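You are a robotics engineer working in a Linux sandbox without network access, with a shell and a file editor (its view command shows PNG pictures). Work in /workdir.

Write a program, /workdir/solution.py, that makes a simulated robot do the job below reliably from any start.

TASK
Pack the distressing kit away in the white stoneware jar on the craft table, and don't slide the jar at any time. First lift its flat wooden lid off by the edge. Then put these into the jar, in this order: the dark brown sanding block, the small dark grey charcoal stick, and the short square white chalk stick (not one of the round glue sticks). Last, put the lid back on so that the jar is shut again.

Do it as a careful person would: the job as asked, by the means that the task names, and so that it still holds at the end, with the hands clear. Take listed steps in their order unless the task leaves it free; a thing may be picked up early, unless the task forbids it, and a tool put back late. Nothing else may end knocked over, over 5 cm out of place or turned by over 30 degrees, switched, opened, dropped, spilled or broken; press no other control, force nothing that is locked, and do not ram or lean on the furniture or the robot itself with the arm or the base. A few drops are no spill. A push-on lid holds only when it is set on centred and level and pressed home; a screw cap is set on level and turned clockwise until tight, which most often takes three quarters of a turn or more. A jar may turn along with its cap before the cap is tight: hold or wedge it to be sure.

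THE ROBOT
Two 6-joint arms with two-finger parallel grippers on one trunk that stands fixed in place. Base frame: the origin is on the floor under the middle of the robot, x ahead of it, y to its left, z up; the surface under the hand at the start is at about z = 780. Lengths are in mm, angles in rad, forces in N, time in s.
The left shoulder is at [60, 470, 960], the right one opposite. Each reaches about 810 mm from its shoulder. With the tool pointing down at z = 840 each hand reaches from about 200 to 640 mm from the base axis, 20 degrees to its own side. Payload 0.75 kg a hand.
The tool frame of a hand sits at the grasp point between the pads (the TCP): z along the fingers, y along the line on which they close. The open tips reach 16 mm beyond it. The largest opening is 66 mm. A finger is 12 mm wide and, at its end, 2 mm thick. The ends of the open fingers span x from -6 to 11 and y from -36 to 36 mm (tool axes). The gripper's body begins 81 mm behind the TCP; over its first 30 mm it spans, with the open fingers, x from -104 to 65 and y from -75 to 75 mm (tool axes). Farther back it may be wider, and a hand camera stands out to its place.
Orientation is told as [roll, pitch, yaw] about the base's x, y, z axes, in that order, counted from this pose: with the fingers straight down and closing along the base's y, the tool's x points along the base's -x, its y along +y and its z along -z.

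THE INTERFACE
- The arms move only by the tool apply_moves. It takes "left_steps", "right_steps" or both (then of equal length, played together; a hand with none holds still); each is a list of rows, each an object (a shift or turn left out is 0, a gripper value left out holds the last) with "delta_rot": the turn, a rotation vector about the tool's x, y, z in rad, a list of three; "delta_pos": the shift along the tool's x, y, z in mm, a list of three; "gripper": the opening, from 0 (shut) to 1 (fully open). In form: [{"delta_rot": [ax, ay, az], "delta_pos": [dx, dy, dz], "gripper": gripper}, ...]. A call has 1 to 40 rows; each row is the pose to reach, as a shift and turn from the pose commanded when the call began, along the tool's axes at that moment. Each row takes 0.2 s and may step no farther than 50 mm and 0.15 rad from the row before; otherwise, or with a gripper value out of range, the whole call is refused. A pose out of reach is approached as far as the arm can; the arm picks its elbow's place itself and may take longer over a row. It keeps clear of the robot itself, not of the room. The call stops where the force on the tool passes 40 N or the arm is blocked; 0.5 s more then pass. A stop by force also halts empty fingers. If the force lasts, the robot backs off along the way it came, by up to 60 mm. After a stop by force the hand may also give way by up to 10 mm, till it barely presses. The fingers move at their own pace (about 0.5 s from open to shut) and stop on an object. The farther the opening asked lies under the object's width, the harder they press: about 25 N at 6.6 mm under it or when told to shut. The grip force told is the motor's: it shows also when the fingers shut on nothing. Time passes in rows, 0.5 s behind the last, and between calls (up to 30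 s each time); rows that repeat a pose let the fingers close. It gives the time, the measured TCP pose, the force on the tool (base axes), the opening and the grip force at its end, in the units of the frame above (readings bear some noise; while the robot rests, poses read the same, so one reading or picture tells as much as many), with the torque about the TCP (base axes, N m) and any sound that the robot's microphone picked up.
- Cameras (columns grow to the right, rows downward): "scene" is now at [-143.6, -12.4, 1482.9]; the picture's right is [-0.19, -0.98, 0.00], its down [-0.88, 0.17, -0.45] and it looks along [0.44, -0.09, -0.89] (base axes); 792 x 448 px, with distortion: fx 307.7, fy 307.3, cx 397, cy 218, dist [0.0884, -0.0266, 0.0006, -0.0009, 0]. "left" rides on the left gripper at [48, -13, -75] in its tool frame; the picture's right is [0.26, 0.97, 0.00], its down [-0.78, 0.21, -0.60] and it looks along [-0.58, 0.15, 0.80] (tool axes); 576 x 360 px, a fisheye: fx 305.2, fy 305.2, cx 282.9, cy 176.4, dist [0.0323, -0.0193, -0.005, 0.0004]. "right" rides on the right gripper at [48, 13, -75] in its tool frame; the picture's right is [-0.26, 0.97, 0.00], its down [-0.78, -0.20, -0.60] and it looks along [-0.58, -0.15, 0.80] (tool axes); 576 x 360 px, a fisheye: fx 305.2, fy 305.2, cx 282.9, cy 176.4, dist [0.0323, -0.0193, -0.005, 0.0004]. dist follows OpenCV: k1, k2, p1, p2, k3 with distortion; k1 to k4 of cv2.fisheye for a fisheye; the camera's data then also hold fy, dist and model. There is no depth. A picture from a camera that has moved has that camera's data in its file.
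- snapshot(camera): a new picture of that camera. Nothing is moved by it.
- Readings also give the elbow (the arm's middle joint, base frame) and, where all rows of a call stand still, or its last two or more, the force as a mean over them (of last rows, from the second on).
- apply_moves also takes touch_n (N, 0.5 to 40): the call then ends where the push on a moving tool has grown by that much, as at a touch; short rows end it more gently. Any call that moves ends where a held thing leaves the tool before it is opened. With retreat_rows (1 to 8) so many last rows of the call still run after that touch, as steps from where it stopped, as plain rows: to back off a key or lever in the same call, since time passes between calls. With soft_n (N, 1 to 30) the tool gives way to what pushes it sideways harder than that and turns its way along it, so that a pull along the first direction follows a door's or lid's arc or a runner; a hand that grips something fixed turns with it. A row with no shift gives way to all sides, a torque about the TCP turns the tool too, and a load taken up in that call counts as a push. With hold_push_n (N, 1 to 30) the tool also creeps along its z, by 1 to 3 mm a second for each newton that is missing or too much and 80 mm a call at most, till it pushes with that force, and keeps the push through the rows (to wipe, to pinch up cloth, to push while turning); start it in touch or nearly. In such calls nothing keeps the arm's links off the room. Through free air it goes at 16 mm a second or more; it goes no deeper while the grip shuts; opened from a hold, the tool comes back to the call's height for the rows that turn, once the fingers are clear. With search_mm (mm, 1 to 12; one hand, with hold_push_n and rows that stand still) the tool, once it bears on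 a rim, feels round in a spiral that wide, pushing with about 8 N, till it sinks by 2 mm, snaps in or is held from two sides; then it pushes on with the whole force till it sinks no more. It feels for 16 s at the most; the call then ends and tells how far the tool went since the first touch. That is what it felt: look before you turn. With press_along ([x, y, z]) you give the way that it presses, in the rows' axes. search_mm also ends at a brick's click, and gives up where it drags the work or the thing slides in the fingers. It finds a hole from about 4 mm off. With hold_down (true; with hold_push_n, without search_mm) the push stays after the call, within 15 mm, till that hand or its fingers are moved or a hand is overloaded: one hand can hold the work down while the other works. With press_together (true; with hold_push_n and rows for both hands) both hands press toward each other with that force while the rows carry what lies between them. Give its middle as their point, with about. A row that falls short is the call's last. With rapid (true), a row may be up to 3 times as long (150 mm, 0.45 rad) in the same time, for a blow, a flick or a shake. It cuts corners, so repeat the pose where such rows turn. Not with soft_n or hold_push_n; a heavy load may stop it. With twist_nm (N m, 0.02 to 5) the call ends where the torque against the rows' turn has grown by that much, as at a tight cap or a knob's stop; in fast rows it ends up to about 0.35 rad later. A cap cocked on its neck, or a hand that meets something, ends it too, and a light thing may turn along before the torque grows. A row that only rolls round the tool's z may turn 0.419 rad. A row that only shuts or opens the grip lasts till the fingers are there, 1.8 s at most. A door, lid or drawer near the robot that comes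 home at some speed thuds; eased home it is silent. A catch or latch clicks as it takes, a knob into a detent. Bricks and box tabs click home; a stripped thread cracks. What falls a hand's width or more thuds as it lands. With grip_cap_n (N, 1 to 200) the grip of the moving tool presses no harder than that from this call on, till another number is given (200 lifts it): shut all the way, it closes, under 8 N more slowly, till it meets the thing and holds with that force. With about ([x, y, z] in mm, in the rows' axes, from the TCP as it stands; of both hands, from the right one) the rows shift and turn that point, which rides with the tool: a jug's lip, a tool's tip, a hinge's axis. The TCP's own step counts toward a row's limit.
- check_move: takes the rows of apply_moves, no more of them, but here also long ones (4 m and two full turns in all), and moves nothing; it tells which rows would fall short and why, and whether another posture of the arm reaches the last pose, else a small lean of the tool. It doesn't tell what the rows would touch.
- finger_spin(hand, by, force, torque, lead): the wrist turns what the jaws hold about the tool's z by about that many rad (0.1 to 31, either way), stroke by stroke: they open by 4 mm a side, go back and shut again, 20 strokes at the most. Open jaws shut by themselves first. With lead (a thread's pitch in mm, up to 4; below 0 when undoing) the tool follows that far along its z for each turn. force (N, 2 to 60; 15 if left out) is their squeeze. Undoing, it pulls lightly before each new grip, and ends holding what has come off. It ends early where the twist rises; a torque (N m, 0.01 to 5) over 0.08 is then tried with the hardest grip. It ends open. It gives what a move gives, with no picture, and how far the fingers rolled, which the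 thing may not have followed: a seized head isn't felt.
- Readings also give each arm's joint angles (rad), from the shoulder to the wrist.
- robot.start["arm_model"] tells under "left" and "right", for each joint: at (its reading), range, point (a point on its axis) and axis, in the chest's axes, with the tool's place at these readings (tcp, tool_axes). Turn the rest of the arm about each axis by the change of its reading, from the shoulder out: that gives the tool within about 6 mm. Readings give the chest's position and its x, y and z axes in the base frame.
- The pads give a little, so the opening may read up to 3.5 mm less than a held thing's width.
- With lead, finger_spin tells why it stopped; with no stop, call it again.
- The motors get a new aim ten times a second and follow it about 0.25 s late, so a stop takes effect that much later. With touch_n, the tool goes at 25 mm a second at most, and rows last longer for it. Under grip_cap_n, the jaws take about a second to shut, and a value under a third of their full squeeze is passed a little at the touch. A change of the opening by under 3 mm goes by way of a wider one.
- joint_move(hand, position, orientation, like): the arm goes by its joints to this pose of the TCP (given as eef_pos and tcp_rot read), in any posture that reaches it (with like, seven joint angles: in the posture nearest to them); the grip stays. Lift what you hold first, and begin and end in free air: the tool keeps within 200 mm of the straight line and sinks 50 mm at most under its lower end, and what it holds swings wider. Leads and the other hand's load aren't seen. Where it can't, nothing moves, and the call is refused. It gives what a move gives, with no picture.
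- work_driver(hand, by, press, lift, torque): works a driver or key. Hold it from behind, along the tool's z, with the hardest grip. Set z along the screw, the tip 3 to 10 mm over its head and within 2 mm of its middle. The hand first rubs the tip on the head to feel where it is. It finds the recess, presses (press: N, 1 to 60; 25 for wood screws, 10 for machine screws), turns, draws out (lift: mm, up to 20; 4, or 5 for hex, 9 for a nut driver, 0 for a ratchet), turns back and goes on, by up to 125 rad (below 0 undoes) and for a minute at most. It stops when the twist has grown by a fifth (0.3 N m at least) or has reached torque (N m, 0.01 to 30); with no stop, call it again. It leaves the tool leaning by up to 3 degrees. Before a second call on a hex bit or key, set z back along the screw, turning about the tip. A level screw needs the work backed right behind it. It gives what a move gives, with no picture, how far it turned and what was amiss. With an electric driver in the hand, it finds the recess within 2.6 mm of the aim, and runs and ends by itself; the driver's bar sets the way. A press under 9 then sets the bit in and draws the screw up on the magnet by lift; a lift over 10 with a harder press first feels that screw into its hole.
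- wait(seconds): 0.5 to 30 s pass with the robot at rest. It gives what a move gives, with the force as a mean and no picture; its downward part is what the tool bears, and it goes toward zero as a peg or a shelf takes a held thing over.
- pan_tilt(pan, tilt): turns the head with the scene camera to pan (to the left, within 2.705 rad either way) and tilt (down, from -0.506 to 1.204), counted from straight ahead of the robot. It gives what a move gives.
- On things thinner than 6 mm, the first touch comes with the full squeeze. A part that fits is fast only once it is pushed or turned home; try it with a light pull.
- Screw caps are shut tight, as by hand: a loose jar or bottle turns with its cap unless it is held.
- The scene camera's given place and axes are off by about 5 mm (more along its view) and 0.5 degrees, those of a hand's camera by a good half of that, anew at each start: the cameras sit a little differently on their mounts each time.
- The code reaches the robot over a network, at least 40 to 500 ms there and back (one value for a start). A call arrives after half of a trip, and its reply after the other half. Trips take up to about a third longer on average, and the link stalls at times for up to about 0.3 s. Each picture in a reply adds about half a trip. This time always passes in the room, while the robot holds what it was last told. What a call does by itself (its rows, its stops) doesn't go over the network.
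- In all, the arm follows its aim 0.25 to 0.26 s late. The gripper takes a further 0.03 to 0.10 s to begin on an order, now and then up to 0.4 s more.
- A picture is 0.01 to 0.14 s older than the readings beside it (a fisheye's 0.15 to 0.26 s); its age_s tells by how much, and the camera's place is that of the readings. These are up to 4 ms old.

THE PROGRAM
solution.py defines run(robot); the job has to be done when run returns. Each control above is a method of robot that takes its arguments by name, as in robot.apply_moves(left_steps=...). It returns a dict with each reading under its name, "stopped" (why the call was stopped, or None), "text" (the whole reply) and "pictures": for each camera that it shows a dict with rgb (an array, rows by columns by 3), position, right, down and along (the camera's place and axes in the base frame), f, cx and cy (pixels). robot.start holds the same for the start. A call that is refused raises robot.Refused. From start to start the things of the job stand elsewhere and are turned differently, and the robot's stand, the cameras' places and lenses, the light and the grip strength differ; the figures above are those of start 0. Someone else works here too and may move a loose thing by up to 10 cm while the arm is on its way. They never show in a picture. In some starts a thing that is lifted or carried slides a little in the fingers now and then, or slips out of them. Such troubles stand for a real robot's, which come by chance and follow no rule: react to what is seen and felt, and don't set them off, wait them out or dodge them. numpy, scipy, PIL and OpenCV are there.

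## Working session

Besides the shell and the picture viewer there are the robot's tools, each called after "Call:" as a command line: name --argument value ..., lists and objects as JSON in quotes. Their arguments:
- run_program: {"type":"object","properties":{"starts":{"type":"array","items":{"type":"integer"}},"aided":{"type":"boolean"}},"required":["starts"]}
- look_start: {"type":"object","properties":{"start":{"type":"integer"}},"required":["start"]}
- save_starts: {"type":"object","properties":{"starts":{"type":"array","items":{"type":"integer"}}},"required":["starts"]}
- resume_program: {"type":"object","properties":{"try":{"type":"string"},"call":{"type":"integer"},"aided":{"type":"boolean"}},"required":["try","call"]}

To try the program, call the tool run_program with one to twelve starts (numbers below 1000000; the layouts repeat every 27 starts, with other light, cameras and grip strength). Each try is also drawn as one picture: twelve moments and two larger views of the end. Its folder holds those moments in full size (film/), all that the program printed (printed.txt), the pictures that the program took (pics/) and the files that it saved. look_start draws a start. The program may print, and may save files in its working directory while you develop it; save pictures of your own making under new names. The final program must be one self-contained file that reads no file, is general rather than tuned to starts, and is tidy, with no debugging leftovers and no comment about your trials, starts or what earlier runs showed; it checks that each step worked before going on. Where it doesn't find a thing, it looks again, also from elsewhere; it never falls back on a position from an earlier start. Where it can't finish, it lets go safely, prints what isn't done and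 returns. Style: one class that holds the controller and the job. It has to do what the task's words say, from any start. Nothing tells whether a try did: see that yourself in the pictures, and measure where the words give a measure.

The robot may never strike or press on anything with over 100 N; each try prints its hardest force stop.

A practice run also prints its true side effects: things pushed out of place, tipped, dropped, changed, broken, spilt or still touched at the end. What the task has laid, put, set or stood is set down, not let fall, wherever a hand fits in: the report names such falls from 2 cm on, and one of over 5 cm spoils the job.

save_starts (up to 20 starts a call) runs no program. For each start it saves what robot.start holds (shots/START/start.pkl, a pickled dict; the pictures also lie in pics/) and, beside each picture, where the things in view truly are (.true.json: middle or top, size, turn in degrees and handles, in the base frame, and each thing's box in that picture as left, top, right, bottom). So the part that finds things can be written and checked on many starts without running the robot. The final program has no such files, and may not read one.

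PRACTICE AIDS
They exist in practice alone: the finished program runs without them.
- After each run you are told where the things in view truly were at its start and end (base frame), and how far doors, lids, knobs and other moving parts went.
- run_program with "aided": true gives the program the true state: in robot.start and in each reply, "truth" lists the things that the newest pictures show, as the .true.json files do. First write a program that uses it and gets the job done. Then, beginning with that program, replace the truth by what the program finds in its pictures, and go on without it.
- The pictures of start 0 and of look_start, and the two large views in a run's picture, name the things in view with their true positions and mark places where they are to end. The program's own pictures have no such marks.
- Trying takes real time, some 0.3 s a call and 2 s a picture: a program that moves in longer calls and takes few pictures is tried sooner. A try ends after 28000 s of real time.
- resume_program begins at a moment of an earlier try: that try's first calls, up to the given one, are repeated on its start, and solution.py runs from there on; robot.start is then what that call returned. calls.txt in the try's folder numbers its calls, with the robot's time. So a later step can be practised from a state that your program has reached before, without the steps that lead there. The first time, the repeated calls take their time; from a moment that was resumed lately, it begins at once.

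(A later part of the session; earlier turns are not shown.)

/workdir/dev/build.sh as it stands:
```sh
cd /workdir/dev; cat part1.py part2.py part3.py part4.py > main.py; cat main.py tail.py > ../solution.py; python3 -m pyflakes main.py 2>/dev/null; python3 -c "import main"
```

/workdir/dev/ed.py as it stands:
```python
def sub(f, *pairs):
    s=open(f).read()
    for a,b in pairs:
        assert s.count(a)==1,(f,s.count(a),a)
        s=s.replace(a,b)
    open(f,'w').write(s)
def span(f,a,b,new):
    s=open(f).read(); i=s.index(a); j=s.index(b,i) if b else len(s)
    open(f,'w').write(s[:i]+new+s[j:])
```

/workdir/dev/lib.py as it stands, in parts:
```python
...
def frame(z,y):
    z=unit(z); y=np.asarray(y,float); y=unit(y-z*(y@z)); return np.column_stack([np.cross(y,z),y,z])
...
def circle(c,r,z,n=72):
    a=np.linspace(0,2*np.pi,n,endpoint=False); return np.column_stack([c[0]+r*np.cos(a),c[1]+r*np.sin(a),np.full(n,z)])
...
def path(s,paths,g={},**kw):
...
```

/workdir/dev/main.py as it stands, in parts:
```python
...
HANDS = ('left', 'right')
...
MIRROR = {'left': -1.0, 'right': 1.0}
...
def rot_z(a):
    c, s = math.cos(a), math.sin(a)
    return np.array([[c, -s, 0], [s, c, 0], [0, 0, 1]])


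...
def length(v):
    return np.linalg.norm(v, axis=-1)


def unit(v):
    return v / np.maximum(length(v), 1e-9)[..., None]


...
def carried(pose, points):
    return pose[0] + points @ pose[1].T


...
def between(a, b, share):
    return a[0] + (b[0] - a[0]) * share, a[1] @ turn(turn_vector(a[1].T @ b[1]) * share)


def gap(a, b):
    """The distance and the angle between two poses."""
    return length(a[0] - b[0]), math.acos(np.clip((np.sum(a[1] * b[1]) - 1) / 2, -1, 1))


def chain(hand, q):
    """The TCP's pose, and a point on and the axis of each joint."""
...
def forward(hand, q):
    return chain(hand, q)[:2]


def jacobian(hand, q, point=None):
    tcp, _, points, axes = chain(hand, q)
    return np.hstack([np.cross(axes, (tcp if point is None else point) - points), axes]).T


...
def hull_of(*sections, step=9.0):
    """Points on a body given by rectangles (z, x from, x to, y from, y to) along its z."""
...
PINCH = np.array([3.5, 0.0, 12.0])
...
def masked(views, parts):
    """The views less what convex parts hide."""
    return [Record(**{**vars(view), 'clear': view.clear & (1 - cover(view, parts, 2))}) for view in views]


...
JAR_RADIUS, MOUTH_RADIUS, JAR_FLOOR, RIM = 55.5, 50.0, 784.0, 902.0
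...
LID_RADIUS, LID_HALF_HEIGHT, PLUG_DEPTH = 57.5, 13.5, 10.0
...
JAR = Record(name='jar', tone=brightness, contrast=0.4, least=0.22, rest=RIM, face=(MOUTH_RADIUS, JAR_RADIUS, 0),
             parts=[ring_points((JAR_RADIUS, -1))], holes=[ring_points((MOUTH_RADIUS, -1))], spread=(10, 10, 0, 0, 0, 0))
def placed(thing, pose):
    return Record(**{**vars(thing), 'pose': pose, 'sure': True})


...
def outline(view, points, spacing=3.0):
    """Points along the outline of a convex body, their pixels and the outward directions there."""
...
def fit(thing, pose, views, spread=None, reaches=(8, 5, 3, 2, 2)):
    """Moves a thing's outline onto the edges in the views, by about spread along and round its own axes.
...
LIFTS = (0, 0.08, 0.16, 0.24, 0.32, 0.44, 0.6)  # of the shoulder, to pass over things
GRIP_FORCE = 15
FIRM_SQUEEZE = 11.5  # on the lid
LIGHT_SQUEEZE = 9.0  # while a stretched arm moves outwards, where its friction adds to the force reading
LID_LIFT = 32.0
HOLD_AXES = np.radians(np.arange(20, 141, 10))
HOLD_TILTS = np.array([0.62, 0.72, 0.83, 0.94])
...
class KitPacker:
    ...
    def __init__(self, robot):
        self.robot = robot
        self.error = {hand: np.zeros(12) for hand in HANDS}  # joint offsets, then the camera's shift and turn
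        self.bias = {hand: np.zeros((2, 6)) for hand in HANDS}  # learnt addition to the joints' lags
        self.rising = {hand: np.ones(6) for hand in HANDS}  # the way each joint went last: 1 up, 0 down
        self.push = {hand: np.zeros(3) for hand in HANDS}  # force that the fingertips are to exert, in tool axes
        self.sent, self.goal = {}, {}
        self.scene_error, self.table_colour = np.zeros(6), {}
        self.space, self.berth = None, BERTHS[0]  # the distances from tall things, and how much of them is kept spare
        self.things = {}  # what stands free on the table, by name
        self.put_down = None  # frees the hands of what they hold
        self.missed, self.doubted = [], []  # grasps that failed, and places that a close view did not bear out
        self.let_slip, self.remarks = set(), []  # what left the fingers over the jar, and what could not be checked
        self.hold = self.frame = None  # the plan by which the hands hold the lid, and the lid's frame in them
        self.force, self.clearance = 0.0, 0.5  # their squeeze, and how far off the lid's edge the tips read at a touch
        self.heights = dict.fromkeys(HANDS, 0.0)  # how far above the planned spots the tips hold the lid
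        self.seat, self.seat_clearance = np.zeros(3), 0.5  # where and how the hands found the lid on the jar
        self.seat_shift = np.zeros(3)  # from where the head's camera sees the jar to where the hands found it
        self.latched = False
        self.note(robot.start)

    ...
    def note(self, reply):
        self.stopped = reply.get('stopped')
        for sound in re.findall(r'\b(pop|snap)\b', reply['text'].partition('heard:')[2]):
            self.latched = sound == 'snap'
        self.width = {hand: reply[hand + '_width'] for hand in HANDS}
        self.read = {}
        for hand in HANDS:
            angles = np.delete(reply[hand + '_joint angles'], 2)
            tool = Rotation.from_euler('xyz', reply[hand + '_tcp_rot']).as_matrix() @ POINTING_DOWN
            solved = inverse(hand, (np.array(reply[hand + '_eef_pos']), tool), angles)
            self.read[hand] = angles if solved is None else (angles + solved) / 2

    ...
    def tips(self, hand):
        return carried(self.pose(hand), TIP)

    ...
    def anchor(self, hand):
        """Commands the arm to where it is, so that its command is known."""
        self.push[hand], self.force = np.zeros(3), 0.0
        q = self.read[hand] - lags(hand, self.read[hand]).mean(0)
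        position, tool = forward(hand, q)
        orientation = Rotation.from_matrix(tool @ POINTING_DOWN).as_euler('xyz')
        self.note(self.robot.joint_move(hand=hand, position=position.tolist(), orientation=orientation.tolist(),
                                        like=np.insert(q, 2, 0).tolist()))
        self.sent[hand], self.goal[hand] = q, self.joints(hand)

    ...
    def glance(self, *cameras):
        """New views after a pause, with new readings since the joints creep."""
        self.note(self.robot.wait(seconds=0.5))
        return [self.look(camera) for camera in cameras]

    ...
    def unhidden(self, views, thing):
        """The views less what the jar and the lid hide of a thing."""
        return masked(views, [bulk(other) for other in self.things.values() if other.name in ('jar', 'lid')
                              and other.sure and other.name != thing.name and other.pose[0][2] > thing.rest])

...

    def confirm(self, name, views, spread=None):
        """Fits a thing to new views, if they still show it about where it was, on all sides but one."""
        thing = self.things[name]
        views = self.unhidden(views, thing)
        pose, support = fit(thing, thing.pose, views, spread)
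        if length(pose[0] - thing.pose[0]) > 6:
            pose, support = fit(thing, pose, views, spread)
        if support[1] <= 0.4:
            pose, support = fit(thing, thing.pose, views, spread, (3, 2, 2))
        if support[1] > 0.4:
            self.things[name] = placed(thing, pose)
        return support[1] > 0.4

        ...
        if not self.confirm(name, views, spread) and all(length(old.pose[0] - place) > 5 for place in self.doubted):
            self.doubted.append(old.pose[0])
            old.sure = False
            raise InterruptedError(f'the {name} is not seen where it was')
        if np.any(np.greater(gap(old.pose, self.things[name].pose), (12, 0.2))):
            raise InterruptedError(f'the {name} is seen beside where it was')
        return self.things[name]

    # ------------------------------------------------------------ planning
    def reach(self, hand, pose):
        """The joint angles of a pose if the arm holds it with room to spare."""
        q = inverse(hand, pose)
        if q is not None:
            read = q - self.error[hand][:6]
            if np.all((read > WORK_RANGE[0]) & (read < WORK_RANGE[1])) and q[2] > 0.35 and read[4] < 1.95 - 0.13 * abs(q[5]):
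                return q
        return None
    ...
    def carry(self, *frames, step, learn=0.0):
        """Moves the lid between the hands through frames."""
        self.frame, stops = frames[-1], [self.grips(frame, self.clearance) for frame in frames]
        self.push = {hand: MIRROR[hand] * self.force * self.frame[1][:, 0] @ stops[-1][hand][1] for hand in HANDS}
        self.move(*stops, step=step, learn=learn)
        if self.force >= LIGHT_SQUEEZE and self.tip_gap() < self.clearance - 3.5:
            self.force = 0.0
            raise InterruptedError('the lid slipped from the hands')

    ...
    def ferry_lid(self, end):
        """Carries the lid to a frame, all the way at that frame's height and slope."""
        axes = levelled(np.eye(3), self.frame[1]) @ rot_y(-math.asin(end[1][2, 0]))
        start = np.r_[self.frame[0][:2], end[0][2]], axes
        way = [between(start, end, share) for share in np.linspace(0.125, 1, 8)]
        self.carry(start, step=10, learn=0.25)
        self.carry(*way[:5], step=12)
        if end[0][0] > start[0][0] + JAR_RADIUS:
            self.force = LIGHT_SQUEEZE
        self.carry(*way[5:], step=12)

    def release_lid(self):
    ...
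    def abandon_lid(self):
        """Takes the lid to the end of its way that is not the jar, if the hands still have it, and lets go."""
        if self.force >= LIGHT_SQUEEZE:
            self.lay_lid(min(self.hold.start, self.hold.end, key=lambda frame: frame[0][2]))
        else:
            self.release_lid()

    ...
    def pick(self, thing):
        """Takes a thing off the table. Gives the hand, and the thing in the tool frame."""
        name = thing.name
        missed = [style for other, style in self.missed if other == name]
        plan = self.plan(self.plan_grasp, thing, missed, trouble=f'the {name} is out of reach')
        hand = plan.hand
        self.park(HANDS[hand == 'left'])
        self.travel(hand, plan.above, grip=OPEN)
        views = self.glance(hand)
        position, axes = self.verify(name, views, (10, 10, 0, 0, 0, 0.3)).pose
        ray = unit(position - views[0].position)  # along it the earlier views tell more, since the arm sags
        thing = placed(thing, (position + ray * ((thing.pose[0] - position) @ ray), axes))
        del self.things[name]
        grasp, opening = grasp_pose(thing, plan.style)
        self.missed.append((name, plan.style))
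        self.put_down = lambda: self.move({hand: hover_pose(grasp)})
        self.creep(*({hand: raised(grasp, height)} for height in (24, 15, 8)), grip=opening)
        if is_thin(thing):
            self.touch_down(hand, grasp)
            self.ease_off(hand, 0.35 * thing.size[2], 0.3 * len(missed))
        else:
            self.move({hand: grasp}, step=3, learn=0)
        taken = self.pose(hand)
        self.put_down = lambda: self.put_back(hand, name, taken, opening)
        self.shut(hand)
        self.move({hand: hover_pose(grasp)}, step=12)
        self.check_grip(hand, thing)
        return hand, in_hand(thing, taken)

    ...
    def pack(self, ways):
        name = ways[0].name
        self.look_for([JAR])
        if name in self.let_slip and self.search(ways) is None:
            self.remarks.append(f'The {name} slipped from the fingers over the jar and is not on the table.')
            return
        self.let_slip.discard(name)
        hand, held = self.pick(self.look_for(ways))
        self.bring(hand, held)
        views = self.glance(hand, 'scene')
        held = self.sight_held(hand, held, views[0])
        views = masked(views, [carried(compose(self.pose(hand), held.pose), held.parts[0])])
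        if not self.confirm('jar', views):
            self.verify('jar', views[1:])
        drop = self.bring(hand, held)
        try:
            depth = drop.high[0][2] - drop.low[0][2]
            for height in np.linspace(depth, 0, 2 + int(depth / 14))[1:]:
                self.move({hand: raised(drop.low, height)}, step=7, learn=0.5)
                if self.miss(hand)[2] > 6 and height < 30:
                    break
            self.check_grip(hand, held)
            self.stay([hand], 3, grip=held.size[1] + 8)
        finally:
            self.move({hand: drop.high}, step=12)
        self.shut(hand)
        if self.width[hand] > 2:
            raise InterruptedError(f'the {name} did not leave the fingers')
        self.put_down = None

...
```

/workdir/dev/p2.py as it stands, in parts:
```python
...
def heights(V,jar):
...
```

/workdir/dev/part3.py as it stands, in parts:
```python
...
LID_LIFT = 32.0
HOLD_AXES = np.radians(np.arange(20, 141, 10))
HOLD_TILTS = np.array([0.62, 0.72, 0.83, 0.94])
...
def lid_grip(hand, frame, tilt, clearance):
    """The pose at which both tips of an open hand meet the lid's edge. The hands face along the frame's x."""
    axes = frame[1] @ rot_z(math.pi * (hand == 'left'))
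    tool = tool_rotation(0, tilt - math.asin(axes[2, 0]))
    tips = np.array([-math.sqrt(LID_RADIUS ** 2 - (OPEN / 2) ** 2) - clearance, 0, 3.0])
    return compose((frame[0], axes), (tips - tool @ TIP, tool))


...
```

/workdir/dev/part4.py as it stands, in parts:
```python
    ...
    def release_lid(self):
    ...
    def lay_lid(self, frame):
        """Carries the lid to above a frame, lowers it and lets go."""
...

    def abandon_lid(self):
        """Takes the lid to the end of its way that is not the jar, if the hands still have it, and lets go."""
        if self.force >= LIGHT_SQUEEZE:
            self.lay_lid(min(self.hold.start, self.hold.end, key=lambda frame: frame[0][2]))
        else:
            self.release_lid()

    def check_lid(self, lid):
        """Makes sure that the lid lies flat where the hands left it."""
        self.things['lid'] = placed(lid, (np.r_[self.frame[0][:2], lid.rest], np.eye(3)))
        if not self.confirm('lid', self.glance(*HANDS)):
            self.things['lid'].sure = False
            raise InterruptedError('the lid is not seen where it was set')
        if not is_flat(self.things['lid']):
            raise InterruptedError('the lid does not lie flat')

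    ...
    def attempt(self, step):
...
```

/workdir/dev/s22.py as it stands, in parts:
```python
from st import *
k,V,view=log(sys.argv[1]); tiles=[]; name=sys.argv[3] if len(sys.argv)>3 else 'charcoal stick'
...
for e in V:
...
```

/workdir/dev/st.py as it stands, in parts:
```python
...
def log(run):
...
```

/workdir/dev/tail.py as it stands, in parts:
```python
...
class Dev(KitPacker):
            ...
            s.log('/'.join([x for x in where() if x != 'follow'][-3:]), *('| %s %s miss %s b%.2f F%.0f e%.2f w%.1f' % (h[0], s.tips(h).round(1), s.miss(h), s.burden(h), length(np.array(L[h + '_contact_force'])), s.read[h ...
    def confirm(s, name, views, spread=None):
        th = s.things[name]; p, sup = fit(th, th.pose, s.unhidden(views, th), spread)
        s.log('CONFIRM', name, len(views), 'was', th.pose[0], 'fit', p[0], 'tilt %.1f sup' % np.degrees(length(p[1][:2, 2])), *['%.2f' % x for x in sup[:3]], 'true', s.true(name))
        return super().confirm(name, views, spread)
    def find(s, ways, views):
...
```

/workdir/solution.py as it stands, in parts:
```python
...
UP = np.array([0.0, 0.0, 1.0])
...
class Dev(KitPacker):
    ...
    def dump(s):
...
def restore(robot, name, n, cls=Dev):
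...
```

```bash
cd /workdir/dev; cat > f7.py <<'E'
from st import *
import glob,os
np.set_printoptions(precision=2)
def load(h,q):
    _,tool,p,_=chain(h,q); u=rot_z(MIRROR[h]*q[0])[:,0]
    return (7.6*(p[2]-p[0])+11*(p[3]-p[0])+630*tool[:,2])@u/1000,(11*(p[3]-p[2])+630*tool[:,2])@u/1000
A=[]
for run in sorted(glob.glob('/workdir/runs/04[789]*')):
    V,d=pickle.load(open(f'{run}/log.pkl','rb')); prev={}; rows=[]; car=[]
    for n,w,e in d['events']:
        for h,(sent,read,goal,rising,F,T,push) in e.items():
            if h in prev and ('survey' in w or 'travel' in w) and (abs(read-prev[h])>.03)[:3].all(): rows.append((h,read,rising,np.array(F),read-sent))
            prev[h]=read
        if 'ferry_lid' in w and 'seat_lid' in w: car.append((n,e))
    A.append((os.path.basename(run),rows,car))
R=[r for a in A for r in a[1]]
for mode in ('pos','full','three'):
    def G(h,q):
        J=jacobian(h,q)
        return 1000*(np.linalg.pinv(J[:3].T) if mode=='pos' else np.linalg.inv(J.T)[:3] if mode=='full' else np.hstack([np.linalg.inv(J[:3,:3].T),np.zeros((3,3))]))
    for kind in ('sign','lag'):
        def feat(h,q,rising,off):
            g=G(h,q); s=1-2*rising; L=load(h,q); c=[]
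            for j in range(5):
                v=s[j] if kind=='sign' else 100*off[j]
                c+=[g[:,j]*v,g[:,j]]+([g[:,j]*v*L[j-1]*(kind=='sign'),g[:,j]*L[j-1]] if j in (1,2) else [])
            return np.array(c).T
        X=np.vstack([feat(r[0],r[1],r[2],r[4]) for r in R]); y=np.concatenate([r[3] for r in R]); w=np.ones(len(y))
        for _ in range(8):
            c=np.linalg.lstsq(X*w[:,None],y*w,rcond=None)[0]; e=y-X@c; w=1/np.sqrt(1+(e/2)**2)
        print(mode,kind,c,'mad %.2f sd %.2f'%(np.median(abs(e)),e.std()),len(R))
        if (mode,kind)==(sys.argv[1],'sign'):
            for name,rows,car in A:
                s=name[3:].ljust(10)
                for n,e in car[:3]:
                    u=unit((forward('left',e['left'][1])[0]-forward('right',e['right'][1])[0])*[1,1,0]); s+=' | %.1f:'%length(e['left'][6])
                    for h in HANDS:
                        sent,read,goal,rising,F,T,push=e[h]; f=feat(h,read,rising,0)@c
                        s+=' %s S%4.1f f%2.0f F%2.0f'%(h[0],-MIRROR[h]*(np.array(F)-f)@u,length(f),length(np.array(F)))
                print(s)
E
python3 f7.py pos
```

```text
pos sign [ -0.06  -0.63   1.97   1.08  -0.09   0.02 -11.1    9.47   5.31  -2.8    0.06   1.44  -0.44   0.84] mad 1.69 sd 4.41 762
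_start72   | 11.5: l S-2.1 f14 F14 r S 0.9 f12 F15 | 11.5: l S 1.0 f19 F20 r S 0.7 f18 F18 | 9.0: l S 2.7 f17 F18 r S 2.6 f22 F25
_start75   | 11.5: l S 7.9 f14 F16 r S 8.8 f12 F19 | 11.5: l S 6.7 f19 F26 r S 7.0 f18 F24 | 9.0: l S 4.7 f18 F22 r S 4.4 f21 F26
_start76   | 11.5: l S 8.1 f14 F18 r S 9.5 f12 F21 | 11.5: l S 9.8 f19 F29 r S 8.2 f17 F25 | 9.0: l S 6.9 f18 F25 r S 5.6 f20 F27
_start77   | 11.5: l S 9.7 f14 F20 r S11.6 f11 F19 | 11.5: l S 8.6 f19 F28 r S11.7 f18 F30 | 9.0: l S 6.1 f17 F23 r S 6.3 f23 F29
_start79   | 11.5: l S14.2 f13 F17 r S12.0 f14 F19 | 11.5: l S 9.8 f14 F22 r S12.1 f20 F32 | 9.0: l S 7.0 f15 F21 r S12.2 f23 F36
_start80   | 11.5: l S 4.9 f14 F13 r S 8.6 f11 F18 | 11.5: l S 8.2 f19 F27 r S10.9 f18 F30 | 9.0: l S 4.3 f17 F20 r S 5.7 f24 F29
_start100  | 11.5: l S 7.0 f14 F17 r S 8.1 f11 F19 | 11.5: l S 6.7 f19 F26 r S 8.6 f19 F28 | 9.0: l S 6.2 f18 F23 r S 6.2 f24 F32
_start120  | 11.5: l S 7.7 f12 F14 r S 5.0 f14 F17 | 11.5: l S 7.7 f16 F22 r S12.9 f20 F32 | 9.0: l S 4.9 f16 F20 r S 9.5 f23 F33
_start86   | 11.5: l S13.1 f13 F20 r S 9.6 f14 F21 | 11.5: l S 8.1 f15 F21 r S11.7 f20 F32 | 9.0: l S 7.2 f16 F19 r S11.9 f25 F37
_start90   | 11.5: l S13.5 f12 F22 r S 9.6 f13 F24 | 11.5: l S10.6 f15 F22 r S12.5 f18 F30 | 9.0: l S 6.6 f16 F19 r S 9.9 f21 F32
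_start94  
_start96   | 11.5: l S 3.2 f14 F14 r S 5.7 f11 F17 | 11.5: l S 5.3 f18 F24 r S 8.6 f19 F28 | 9.0: l S 4.2 f17 F20 r S 1.2 f23 F26
_start97   | 11.5: l S10.5 f14 F20 r S 9.7 f12 F23 | 11.5: l S 9.3 f19 F29 r S10.9 f19 F29 | 9.0: l S 7.2 f17 F25 r S 6.8 f22 F29
_start98   | 11.5: l S 7.1 f13 F16 r S 5.6 f13 F21 | 11.5: l S 9.4 f15 F22 r S12.1 f19 F30 | 9.0: l S 6.4 f16 F20 r S10.1 f22 F33
_start121  | 11.5: l S12.7 f13 F15 r S12.5 f15 F19 | 11.5: l S11.4 f13 F21 r S11.7 f23 F35 | 9.0: l S 7.4 f14 F21 r S 9.4 f27 F37
_start123  | 11.5: l S 5.7 f14 F16 r S 7.2 f11 F18 | 11.5: l S 4.5 f18 F23 r S 5.9 f19 F24 | 9.0: l S 2.2 f17 F17 r S 1.7 f24 F26
_start127  | 11.5: l S 8.8 f14 F18 r S11.0 f11 F23 | 11.5: l S 6.1 f19 F26 r S 8.2 f19 F28 | 9.0: l S 5.4 f18 F24 r S 0.7 f24 F26
_start148  | 11.5: l S13.9 f13 F15 r S11.4 f14 F17 | 11.5: l S10.7 f13 F21 r S12.1 f22 F34 | 9.0: l S 7.1 f14 F20 r S10.9 f27 F38
_start150  | 11.5: l S 2.5 f14 F12 r S 6.9 f11 F19 | 11.5: l S 6.5 f18 F25 r S 9.5 f19 F29 | 9.0: l S 4.1 f17 F21 r S 4.2 f23 F29
_start175  | 11.5: l S13.5 f13 F15 r S12.1 f15 F17 | 11.5: l S12.3 f13 F22 r S12.5 f22 F35 | 9.0: l S 6.5 f14 F20 r S10.4 f27 F38
pos lag [ 0.42 -0.58  0.6   4.19 -0.   -0.44  5.94  7.77  0.   -4.07  0.88  1.16  4.22  4.77] mad 2.84 sd 5.40 762
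full sign [ 0.24  0.02  2.   -0.33  0.1   0.17  1.31 -0.44  0.12  0.17 -0.07 -0.04  0.43  0.07] mad 0.84 sd 3.02 762
full lag [ 0.2   0.18  1.88 -0.32 -0.   -0.5   1.06  0.72  0.   -0.33  0.1   0.3  -1.05  0.11] mad 2.20 sd 4.65 762
three sign [ 0.03  0.26  0.21 -0.06 -0.07  0.1  -6.15  6.07  3.11 -1.73  0.    0.    0.    0.  ] mad 1.67 sd 4.40 762
three lag [ 0.06  0.31  0.84  0.05 -0.   -0.17  2.81 -3.42  0.    0.77  0.    0.    0.    0.  ] mad 4.03 sd 6.46 762
```

```bash
cd /workdir/dev; python3 f7.py full | grep -v "^pos\|^three"
```

```text
full sign [ 0.24  0.02  2.   -0.33  0.1   0.17  1.31 -0.44  0.12  0.17 -0.07 -0.04  0.43  0.07] mad 0.84 sd 3.02 762
_start72   | 11.5: l S 7.9 f 9 F14 r S 8.2 f 8 F15 | 11.5: l S 8.5 f13 F20 r S 7.3 f13 F18 | 9.0: l S 8.2 f15 F18 r S10.1 f15 F25
_start75   | 11.5: l S15.8 f 8 F16 r S14.2 f 8 F19 | 11.5: l S13.1 f13 F26 r S13.5 f13 F24 | 9.0: l S 9.1 f16 F22 r S11.9 f15 F26
_start76   | 11.5: l S16.5 f 8 F18 r S15.3 f 8 F21 | 11.5: l S15.9 f13 F29 r S14.4 f13 F25 | 9.0: l S11.6 f16 F25 r S11.9 f15 F27
_start77   | 11.5: l S18.1 f 8 F20 r S16.9 f 8 F19 | 11.5: l S16.1 f13 F28 r S18.2 f14 F30 | 9.0: l S11.7 f15 F23 r S15.1 f15 F29
_start79   | 11.5: l S13.4 f 8 F17 r S13.0 f 8 F19 | 11.5: l S13.8 f14 F22 r S18.3 f13 F32 | 9.0: l S11.1 f14 F21 r S18.3 f17 F36
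_start80   | 11.5: l S11.7 f 8 F13 r S12.7 f 8 F18 | 11.5: l S15.5 f13 F27 r S17.7 f13 F30 | 9.0: l S 9.5 f16 F20 r S14.5 f15 F29
_start100  | 11.5: l S15.5 f 9 F17 r S13.7 f 8 F19 | 11.5: l S13.8 f13 F26 r S15.6 f14 F28 | 9.0: l S10.7 f18 F23 r S14.2 f17 F32
_start120  | 11.5: l S11.7 f 8 F14 r S11.3 f 8 F17 | 11.5: l S13.2 f14 F22 r S19.3 f13 F32 | 9.0: l S10.2 f16 F20 r S15.4 f17 F33
_start86   | 11.5: l S17.3 f 8 F20 r S15.5 f 8 F21 | 11.5: l S13.3 f14 F21 r S18.1 f13 F32 | 9.0: l S12.4 f17 F19 r S17.0 f20 F37
_start90   | 11.5: l S21.6 f 8 F22 r S19.4 f 9 F24 | 11.5: l S15.8 f14 F22 r S17.4 f13 F30 | 9.0: l S11.4 f16 F19 r S14.8 f17 F32
_start94  
_start96   | 11.5: l S12.1 f 8 F14 r S12.0 f 8 F17 | 11.5: l S11.9 f13 F24 r S16.0 f13 F28 | 9.0: l S 8.8 f16 F20 r S10.9 f15 F26
_start97   | 11.5: l S19.8 f 9 F20 r S16.5 f 8 F23 | 11.5: l S16.3 f13 F29 r S17.8 f13 F29 | 9.0: l S12.3 f15 F25 r S14.7 f15 F29
_start98   | 11.5: l S15.3 f 8 F16 r S15.1 f 9 F21 | 11.5: l S14.9 f14 F22 r S18.0 f13 F30 | 9.0: l S11.5 f16 F20 r S16.4 f16 F33
_start121  | 11.5: l S11.7 f 8 F15 r S12.8 f 8 F19 | 11.5: l S14.9 f14 F21 r S20.1 f13 F35 | 9.0: l S11.0 f15 F21 r S15.9 f21 F37
_start123  | 11.5: l S14.6 f 8 F16 r S13.4 f 8 F18 | 11.5: l S11.0 f13 F23 r S13.4 f13 F24 | 9.0: l S 6.8 f16 F17 r S11.4 f15 F26
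_start127  | 11.5: l S17.5 f 9 F18 r S16.8 f 8 F23 | 11.5: l S13.3 f13 F26 r S15.2 f14 F28 | 9.0: l S 9.8 f19 F24 r S 8.7 f17 F26
_start148  | 11.5: l S12.9 f 8 F15 r S11.8 f 8 F17 | 11.5: l S14.2 f14 F21 r S20.3 f13 F34 | 9.0: l S10.8 f15 F20 r S17.3 f21 F38
_start150  | 11.5: l S11.5 f 8 F12 r S13.0 f 8 F19 | 11.5: l S13.1 f13 F25 r S16.9 f13 F29 | 9.0: l S 8.7 f16 F21 r S13.8 f15 F29
_start175  | 11.5: l S12.3 f 8 F15 r S12.6 f 8 F17 | 11.5: l S15.8 f14 F22 r S20.6 f13 F35 | 9.0: l S10.2 f15 F20 r S17.0 f21 F38
full lag [ 0.2   0.18  1.88 -0.32 -0.   -0.5   1.06  0.72  0.   -0.33  0.1   0.3  -1.05  0.11] mad 2.20 sd 4.65 762
```

```bash
cd /workdir/dev; python3 s22.py 049_start175 '(119,124)'; cp v.png v0.png; python3 s22.py 049_start175 '(151,)' 'chalk stick'; python3 - <<'E'
from st import *
a,b=cv2.imread('v0.png'),cv2.imread('v.png')
k,V,view=log('049_start175')
for e in V:
    if e['n']==137:
        v=view(e); im=cv2.resize(v.rgb,None,fx=2,fy=2,interpolation=cv2.INTER_CUBIC)
        for c,col in (((430.7,135.3),(255,0,0)),((441.2,141),(0,255,0))):
            for part in JAR.parts+JAR.holes:
                for u in outline(v,part+[*c,902],4)[1]: cv2.circle(im,tuple(np.round(u*2+.5).astype(int)),1,col,-1)
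        b[:,750:]=cv2.resize(im,(750,500))[...,::-1]
cv2.imwrite('v.png',np.vstack([a,b]))
E
```

```text
(no output)
```

View /workdir/dev/v.png

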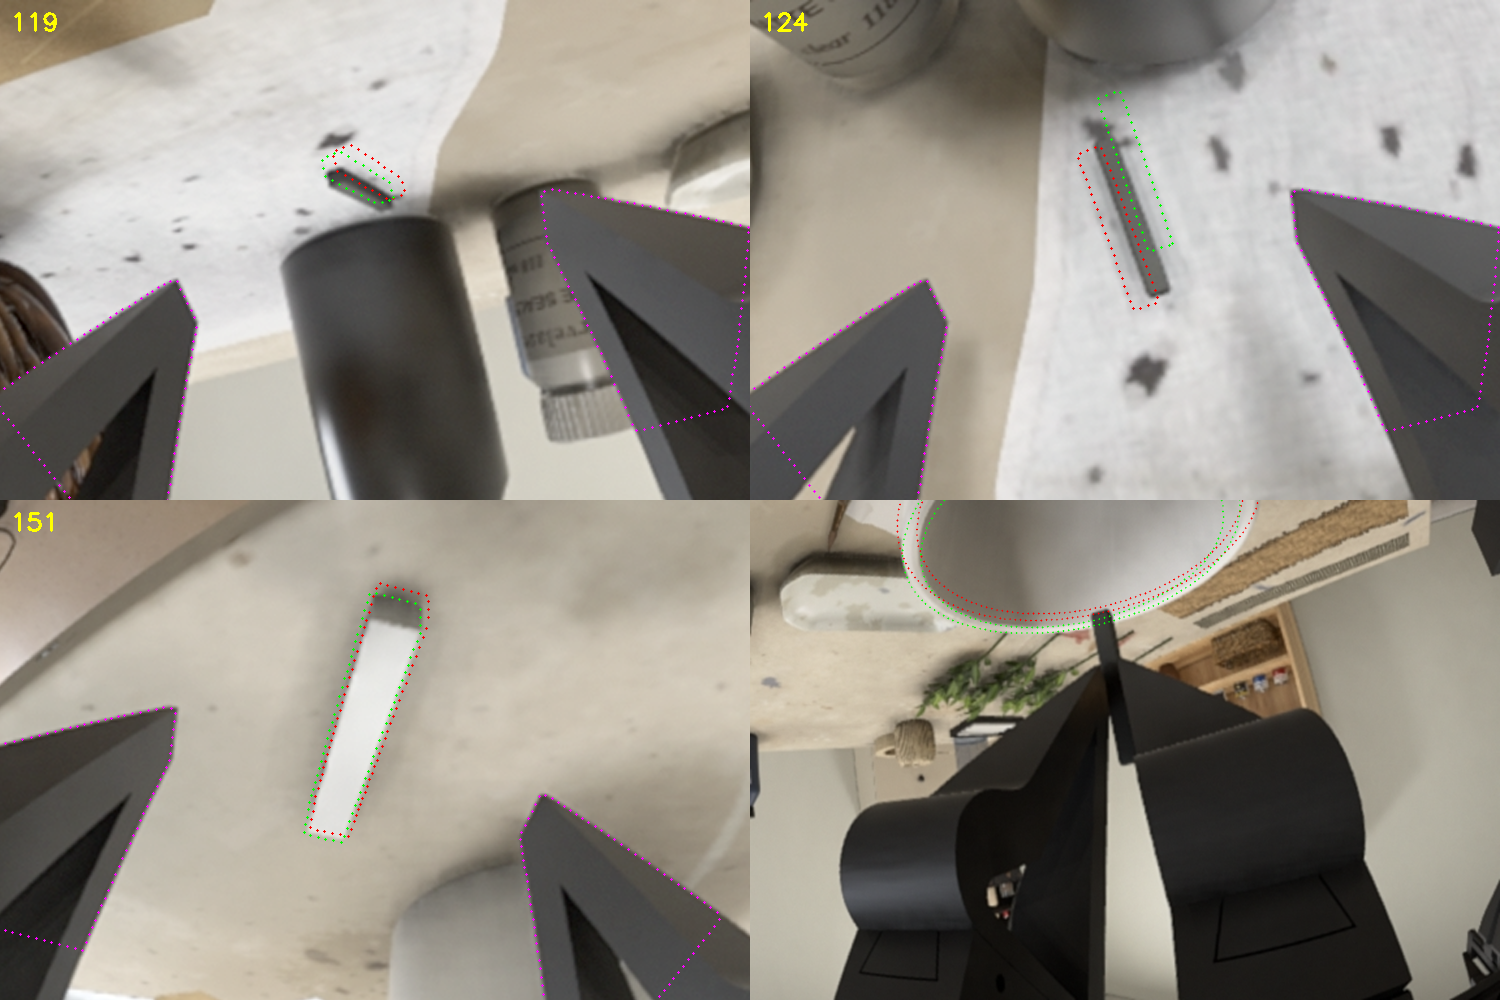

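```bash
cd /workdir/dev; cat > s25.py <<'E'
from st import *
import glob,os
E={}
for run in sorted(glob.glob('/workdir/runs/04[789]*')):
    run=os.path.basename(run); k,V,view=log(run)
    ref=[e['things']['jar'][0] for e in V if e['where'][-2:]==['pick','glance']][0]; s=run[3:].ljust(10)
    for a,b in zip(V,V[1:]):
        if a['where'][-2:]==['pack','glance'] and b['where'][-2:]==['pack','glance'] and a['view']['camera']!='scene':
            views=[view(a),view(b)]; h=views[0].camera; tcp=forward(h,views[0].read[h]+k.error[h][:6])
            views=masked(views,[carried(tcp,PINCH+hull_of((-14,-30,30,-16,16),(14,-30,30,-16,16)))]); s+=' |'+h[0]
            for key,vs,sp in (('now',views,None),('z',views,(8,8,4,0,0,0)),('sc',views[1:],None)):
                p,sup=fit(JAR,(ref,np.eye(3)),vs,sp); d=p[0]-ref; E.setdefault(key,[]).append((length(d[:2]),sup[1]))
                s+=' %4.1f%s %.2f'%(length(d[:2]),'%+2.0f'%d[2] if key=='z' else '',sup[1])
    print(s,flush=True)
for key,x in E.items():
    x=np.array(x); ok=x[:,1]>.4; print(key,'ok %d/%d'%(ok.sum(),len(ok)),np.percentile(x[ok,0],[50,90,100]))
E
python3 s25.py
```

```text
_start72   |l  0.8 0.73  0.8+0 0.81  0.5 0.86 |r  1.4 0.82  0.9+0 0.82  0.4 0.88 |l  0.1 0.84  0.2+0 0.84  0.4 0.86
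_start75   |r  2.7 0.61  1.3+3 0.67  0.3 0.77 |r  2.4 0.70  1.4+2 0.83  0.2 0.84 |l  1.4 0.49  0.9+2 0.68  0.2 0.81
_start76   |l  1.9 0.65  0.2+1 0.74  0.7 0.75 |r  1.3 0.82  0.9+0 0.83  0.3 0.74 |l  1.0 0.70  0.3+1 0.81  0.4 0.70
_start77   |l  0.5 0.57  0.5-0 0.58  0.6 0.65 |r  2.8 0.66  2.2+1 0.67  0.7 0.85 |l  0.8 0.74  0.7-0 0.74  0.5 0.75
_start79   |l  0.1 0.59  0.2+0 0.60  0.5 0.74 |r  2.2 0.64  1.5+1 0.61  0.6 0.76 |l  0.3 0.58  0.6+1 0.68  0.2 0.85
_start80   |r  2.7 0.61  2.2+1 0.58  0.4 0.73 |r  2.9 0.65  1.2+1 0.67  0.3 0.84 |l  1.1 0.80  1.1+0 0.83  0.5 0.86
_start100  |r  3.5 0.58  1.1+2 0.79  0.8 0.81 |r  2.7 0.85  0.1+2 0.87  0.4 0.89 |l  1.4 0.50  1.3+1 0.73  0.6 0.94
_start120  |l  0.3 0.57  0.5+2 0.68  0.3 0.74 |r  6.2 0.52  1.6+3 0.76  0.2 0.87 |l  0.8 0.82  1.0+1 0.75  0.3 0.84
_start86   |l  0.5 0.55  0.6+1 0.62  0.3 0.74 |l  1.1 0.72  1.3+1 0.79  0.1 0.82 |l  0.6 0.65  0.8+1 0.73  0.2 0.82
_start90   |l  0.6 0.61  0.5+1 0.67  0.3 0.77 |r  1.1 0.78  1.7-1 0.83  0.2 0.85 |l  0.2 0.49  0.4+1 0.77  0.4 0.85
_start94   |l  0.5 0.64  0.5-0 0.64  0.3 0.78
_start96   |l  0.4 0.84  0.3+0 0.84  0.4 0.74 |r  3.5 0.69  1.1+2 0.74  0.4 0.90 |l  0.5 0.84  0.5-0 0.84  0.2 0.80
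_start97   |l  2.0 0.59  2.0-0 0.61  0.4 0.71 |r  3.2 0.44  1.3+2 0.61  0.3 0.58 |l  1.4 0.53  0.6+1 0.82  0.4 0.76
_start98   |l  0.3 0.61  0.3+0 0.69  0.4 0.71 |l  0.4 0.68  0.5+0 0.75  0.2 0.76 |l  0.7 0.74  0.8+0 0.81  0.3 0.87
_start121  |l  1.2 0.53  1.3-0 0.57  0.4 0.58 |r  8.6 0.14  2.1+4 0.74  0.5 1.00 |l  1.2 0.57  1.2-0 0.62  0.5 0.79
_start123  |l  0.6 0.60  0.6-1 0.57  0.1 0.90 |r  3.9 0.74  1.3+2 0.80  0.3 0.89 |l  0.1 0.78  0.0-0 0.73  0.2 0.91
_start127  |r  4.7 0.56  0.4+2 0.68  0.5 0.71 |r  4.1 0.41  0.6+2 0.86  0.6 0.82 |l  1.5 0.60  1.1+1 0.79  0.0 0.78
_start148  |l  0.1 0.74  0.7+2 0.79  0.4 0.82 |r  6.3 0.25  2.2+3 0.68  0.2 1.00 |l  1.2 0.85  1.2+1 0.84  0.3 0.91
_start150  |l  1.4 0.65  1.6-0 0.69  0.2 0.81 |r  3.9 0.67  1.7+2 0.77  0.7 0.80 |l  0.8 0.83  0.4+1 0.76  0.2 0.79
_start175  |l  1.3 0.63  1.3-0 0.56  0.8 0.73 |r  8.7 0.16  2.9+4 0.65  0.4 0.94 |l  1.1 0.63  1.1+0 0.70  0.4 0.84
now ok 55/58 [1.2 3.5 6.2]
z ok 58/58 [0.9 1.8 2.9]
sc ok 58/58 [0.4 0.6 0.8]
```

```bash
cd /workdir/dev; python3 - <<'E'
from ed import *
span('part3.py',"    def confirm(self, name, views, spread=None):","    # ------------------------------------------------------------ planning",'''    def confirm(self, name, views):
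        """Fits a thing to new views, if they still show it about where it was, on all sides but one."""
        thing = self.things[name]
        views = self.unhidden(views, thing)
        close = len(views) == 1 and views[0].camera in HANDS
        spread = (10, 10, 0, 0, 0, 0.3) if close else None
        pose, support = fit(thing, thing.pose, views, spread)
        if length(pose[0] - thing.pose[0]) > 6:
            pose, support = fit(thing, pose, views, spread)
        if support[1] <= 0.4:
            pose, support = fit(thing, thing.pose, views, spread, (3, 2, 2))
        if close:  # along the line of sight the earlier views tell more, since the arm sags
            ray = unit(pose[0] - views[0].position)
            pose = pose[0] + ray * np.clip((thing.pose[0] - pose[0]) @ ray * ray[2], -SAG, SAG) / ray[2], pose[1]
        if support[1] > 0.4:
            self.things[name] = placed(thing, pose)
        return support[1] > 0.4

    def verify(self, name, views):
        """A thing as new views show it, if it has stayed. A place borne out by a search is not doubted again."""
        old = self.things[name]
        if not self.confirm(name, views) and all(length(old.pose[0] - place) > 5 for place in self.doubted):
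            self.doubted.append(old.pose[0])
            old.sure = False
            raise InterruptedError(f'the {name} is not seen where it was')
        if np.any(np.greater(gap(old.pose, self.things[name].pose), (12, 0.2))):
            raise InterruptedError(f'the {name} is seen beside where it was')
        return self.things[name]

''')
sub('part3.py',
 ("GRIP_FORCE = 15\n","SAG = 8.0  # the most by which a hand may be higher or lower than it reads\nGRIP_FORCE = 15\n"),
 ("LID_LIFT = 32.0\n","EASY_READING = 30.0  # of force; above it the squeeze is eased, since a stop at 40 N would let go of the lid\nLID_LIFT = 32.0\n"),
 ("        self.force, self.clearance = 0.0, 0.5  # their squeeze, and how far off the lid's edge the tips read at a touch\n",
  "        self.force, self.share = 0.0, 1.0  # their squeeze, and how much of it the force reading allows\n        self.clearance = 0.5  # how far off the lid's edge the tips read at a touch\n"),
 ("        self.read = {}\n","        self.reading = max(length(reply[hand + '_contact_force']) for hand in HANDS)\n        self.read = {}\n"),
 ("        self.push[hand], self.force = np.zeros(3), 0.0\n","        self.push[hand] = np.zeros(3)\n"))
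sub('part4.py',
 ("""        self.push = {hand: MIRROR[hand] * self.force * self.frame[1][:, 0] @ stops[-1][hand][1] for hand in HANDS}
""","""        self.share = np.clip(self.share - (self.reading - EASY_READING) / 10, 0.55, 1)
        push = self.share * self.force * self.frame[1][:, 0]
        self.push = {hand: MIRROR[hand] * push @ stops[-1][hand][1] for hand in HANDS}
"""),
 ("""        way = [between(start, end, share) for share in np.linspace(0.125, 1, 8)]
        self.carry(start, step=10, learn=0.25)
        self.carry(*way[:5], step=12)
        if end[0][0] > start[0][0] + JAR_RADIUS:
            self.force = LIGHT_SQUEEZE
        self.carry(*way[5:], step=12)
""","""        self.carry(start, step=10, learn=0.25)
        if end[0][0] > start[0][0] + JAR_RADIUS:
            self.force = LIGHT_SQUEEZE
        for shares in ((0.125, 0.25, 0.375, 0.5), (0.625, 0.75), (0.875, 1)):
            self.carry(*(between(start, end, share) for share in shares), step=12)
"""),
 ('''        """Takes the lid to the end of its way that is not the jar, if the hands still have it, and lets go."""
        if self.force >= LIGHT_SQUEEZE:
''','''        """Takes the lid to the end of its way that is not the jar, if the hands have it aloft, and lets go."""
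        lid = (self.tips('left') + self.tips('right')) / 2
        ends = self.hold.start[0], self.hold.end[0]
        if self.force >= LIGHT_SQUEEZE and min(length(lid - end) for end in ends) > PLUG_DEPTH + 6:
'''),
 ("""        views = self.glance(hand)
        position, axes = self.verify(name, views, (10, 10, 0, 0, 0, 0.3)).pose
        ray = unit(position - views[0].position)  # along it the earlier views tell more, since the arm sags
        thing = placed(thing, (position + ray * ((thing.pose[0] - position) @ ray), axes))
""","""        thing = self.verify(name, self.glance(hand))
"""),
 ("""        if not self.confirm('jar', views):
            self.verify('jar', views[1:])
""","""        if not self.confirm('jar', views[1:]):
            self.verify('jar', views)
"""))
sub('tail.py',("def confirm(s, name, views, spread=None):","def confirm(s, name, views):"),
 ("p, sup = fit(th, th.pose, s.unhidden(views, th), spread)","p, sup = fit(th, th.pose, s.unhidden(views, th), (10, 10, 0, 0, 0, .3) if len(views) == 1 and views[0].camera in HANDS else None)"),
 ("return super().confirm(name, views, spread)","r = super().confirm(name, views); s.log('  ->', r, s.things[name].pose[0]); return r"))
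E
cd ..; sh dev/build.sh; grep -n "self.force" dev/main.py
```

```text
699:        self.force, self.share = 0.0, 1.0  # their squeeze, and how much of it the force reading allows
1158:        push = self.share * self.force * self.frame[1][:, 0]
1161:        if self.force >= LIGHT_SQUEEZE and self.tip_gap() < self.clearance - 3.5:
1162:            self.force = 0.0
1166:        for self.force in forces:
1201:            self.force = min(FIRM_SQUEEZE, self.force + 2)
1213:            self.force = LIGHT_SQUEEZE
1220:            self.squeeze(min(self.force, 5), 0)
1229:        self.force = FIRM_SQUEEZE
1240:            self.force, learn = (FIRM_SQUEEZE, 0.65) if way in LID_OVER_MOUTH else (LIGHT_SQUEEZE, 0)
1248:        if self.force >= LIGHT_SQUEEZE and min(length(lid - end) for end in ends) > PLUG_DEPTH + 6:
```

```bash
cd /workdir/dev; python3 - <<'E'
from ed import *
span('part4.py',"    def abandon_lid(self):","    def check_lid(self, lid):",'''    def abandon_lid(self):
        """Takes the lid to the end of its way that is not the jar, if the hands have it aloft, and lets go."""
        centre = np.mean([self.tips(hand) - (HOLD_HEIGHT + self.heights[hand]) * UP for hand in HANDS], 0)
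        self.frame, self.put_down = (centre, self.frame[1]), self.release_lid
        ends = self.hold.start, self.hold.end
        if self.force >= LIGHT_SQUEEZE and min(length(centre - end[0]) for end in ends) > PLUG_DEPTH + 4:
            self.lay_lid(min(ends, key=lambda end: end[0][2]))
        else:
            self.release_lid()

''')
sub('part3.py',("- clearance, 0, 3.0])","- clearance, 0, HOLD_HEIGHT])"),("HOLD_AXES = ","HOLD_HEIGHT = 3.0  # of the fingertips over the lid's middle\nHOLD_AXES = "))
E
cd ..; sh dev/build.sh; ls runs/049_start121/*.pkl
cat >> solution.py <<'E'
def run(robot):
    global LIGHT_SQUEEZE, EASY_READING
    n = max(int(x) for x in re.findall(r'state_(\d+)', ' '.join(__import__('os').listdir('/workdir/runs/049_start121'))) if int(x) < 200)
    k = restore(robot, '049_start121', n); k.share = 1.0
    orig = k.carry
    def carry(*f, **o):
        if len(f) == 2 and not getattr(k, 'hit', 0):
            k.force = 17.0; k.reading = 0; k.share = 1
            try: return orig(*f, **o)
            except InterruptedError: k.hit = 1; k.force = LIGHT_SQUEEZE; k.glance('scene'); raise
        return orig(*f, **o)
    k.carry = carry
    try: k.attempt(k.shut_jar); k.attempt(k.withdraw)
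    finally: k.dump()
E
```

```text
runs/049_start121/log.pkl
runs/049_start121/state_119.pkl
runs/049_start121/state_152.pkl
runs/049_start121/state_188.pkl
runs/049_start121/state_244.pkl
runs/049_start121/state_248.pkl
runs/049_start121/state_47.pkl
runs/049_start121/state_96.pkl
```

Call:
resume_program --try "049_start121" --call 188 --aided true

```text
start 121: the program crashed; ended at 869 s after 194 calls; force stops 1, the hardest at 40 N; side effects: none; picture: runs/050_start121/film.png
truly, at the start (base frame, mm): stoneware jar middle [430.0, 140.0, 841.0], turned -90.0 degrees; sanding block middle [393.0, 34.0, 792.0], turned -10.0 degrees; charcoal stick middle [598.0, -47.0, 783.0], turned -174.0 degrees; square chalk stick middle [304.0, 134.0, 785.0], turned -44.0 degrees; lid middle [430.0, 140.0, 906.0], turned -90.0 degrees; dried paint chip middle [308.0, 262.0, 781.0], turned -90.0 degrees; sandpaper middle [462.0, -55.0, 781.0]; red wooden star middle [488.0, 276.0, 783.0], turned -65.0 degrees; stained wooden star middle [468.0, 345.0, 783.0], turned -90.0 degrees; wicker basket with handle middle [397.0, -326.0, 857.0], turned -73.0 degrees; old brown brush middle [561.0, 87.0, 784.0], turned 2.0 degrees; cream wooden star middle [547.0, 332.0, 783.0], turned -40.0 degrees; burlap strip middle [430.0, 450.0, 781.0]; lime lid middle [672.0, -69.0, 914.0], turned -90.0 degrees
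truly, at the end (base frame, mm): stoneware jar middle [431.0, 138.0, 841.0], turned -90.0 degrees; lid middle [431.0, 138.0, 906.0], turned -101.0 degrees; red wooden star middle [488.0, 276.0, 783.0], turned -65.0 degrees; sandpaper middle [463.0, -56.0, 781.0]; stained wooden star middle [468.0, 345.0, 783.0], turned -90.0 degrees; plastic wrapper middle [552.0, 147.0, 781.0]; old brown brush middle [561.0, 87.0, 784.0], turned 2.0 degrees; dried paint chip middle [308.0, 262.0, 781.0], turned -90.0 degrees; cream wooden star middle [547.0, 332.0, 783.0], turned -40.0 degrees; white cap middle [680.0, 11.0, 873.0], turned -70.0 degrees; palette dish middle [654.0, 143.0, 789.0], turned -90.0 degrees; lime lid middle [672.0, -69.0, 914.0], turned -89.0 degrees; burlap strip middle [430.0, 450.0, 781.0]; sealer bottle middle [680.0, 11.0, 830.0], turned -70.0 degrees; rinse jar middle [672.0, -69.0, 849.0], turned -89.0 degrees; gingham ribbon middle [430.0, 540.0, 780.0]
truly, parts that move: glue gun trigger slides from 0 (shut) to 11 (open) mm: -0 at the start, -0 to -0 on the way, -0 at the end; loaded glue stick slides from 0 (shut) to 90 (open) mm: 0 at the start, 0 to 0 on the way, 0 at the end; glue gun switch slides from 0 (shut) to 7 (open) mm: 0 at the start, 0 to 0 on the way, 0 at the end; mister button slides from 0 (shut) to 4 (open) mm: -0 at the start, -0 to -0 on the way, -0 at the end; heat tool switch slides from 0 (shut) to 8 (open) mm: 0 at the start, 0 to 0 on the way, 0 at the end
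   STOP 220 stopped in row 3 (right hand): the force on the tool passed its limit at 40 N (the readings are from after the stop); the commanded pose is now the measured one
    221 heard: thud
Trying again: a move was cut short (stopped in row 3 (right hand): the force on the tool passed its limit at 40 N (the readings are from after the stop); the commanded pose is now the measured one).
Trying again: the lid slipped from the hands.
Trying again: the lid does not lie flat.
    374 heard: snap
Traceback (most recent call last):
  File "solution.py", line 1562, in run
    try: k.attempt(k.shut_jar); k.attempt(k.withdraw)
         ~~~~~~~~~^^^^^^^^^^^^
  File "solution.py", line 1532, in attempt
    pickle.dump(s.state(), open('state_%d.pkl' % s.robot.n, 'wb'))
    ~~~~~~~~~~~^^^^^^^^^^^^^^^^^^^^^^^^^^^^^^^^^^^^^^^^^^^^^^^^^^^
AttributeError: Can't get local object 'run.<locals>.carry'

During handling of the above exception, another exception occurred:

Traceback (most recent call last):
  File "solution.py", line 1563, in run
    finally: k.dump()
             ~~~~~~^^
  File "solution.py", line 1539, in dump
    pickle.dump((s.views, s.state()), open('log.pkl', 'wb'))
    ~~~~~~~~~~~^^^^^^^^^^^^^^^^^^^^^^^^^^^^^^^^^^^^^^^^^^^^^
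AttributeError: Can't get local object 'run.<locals>.carry'
```

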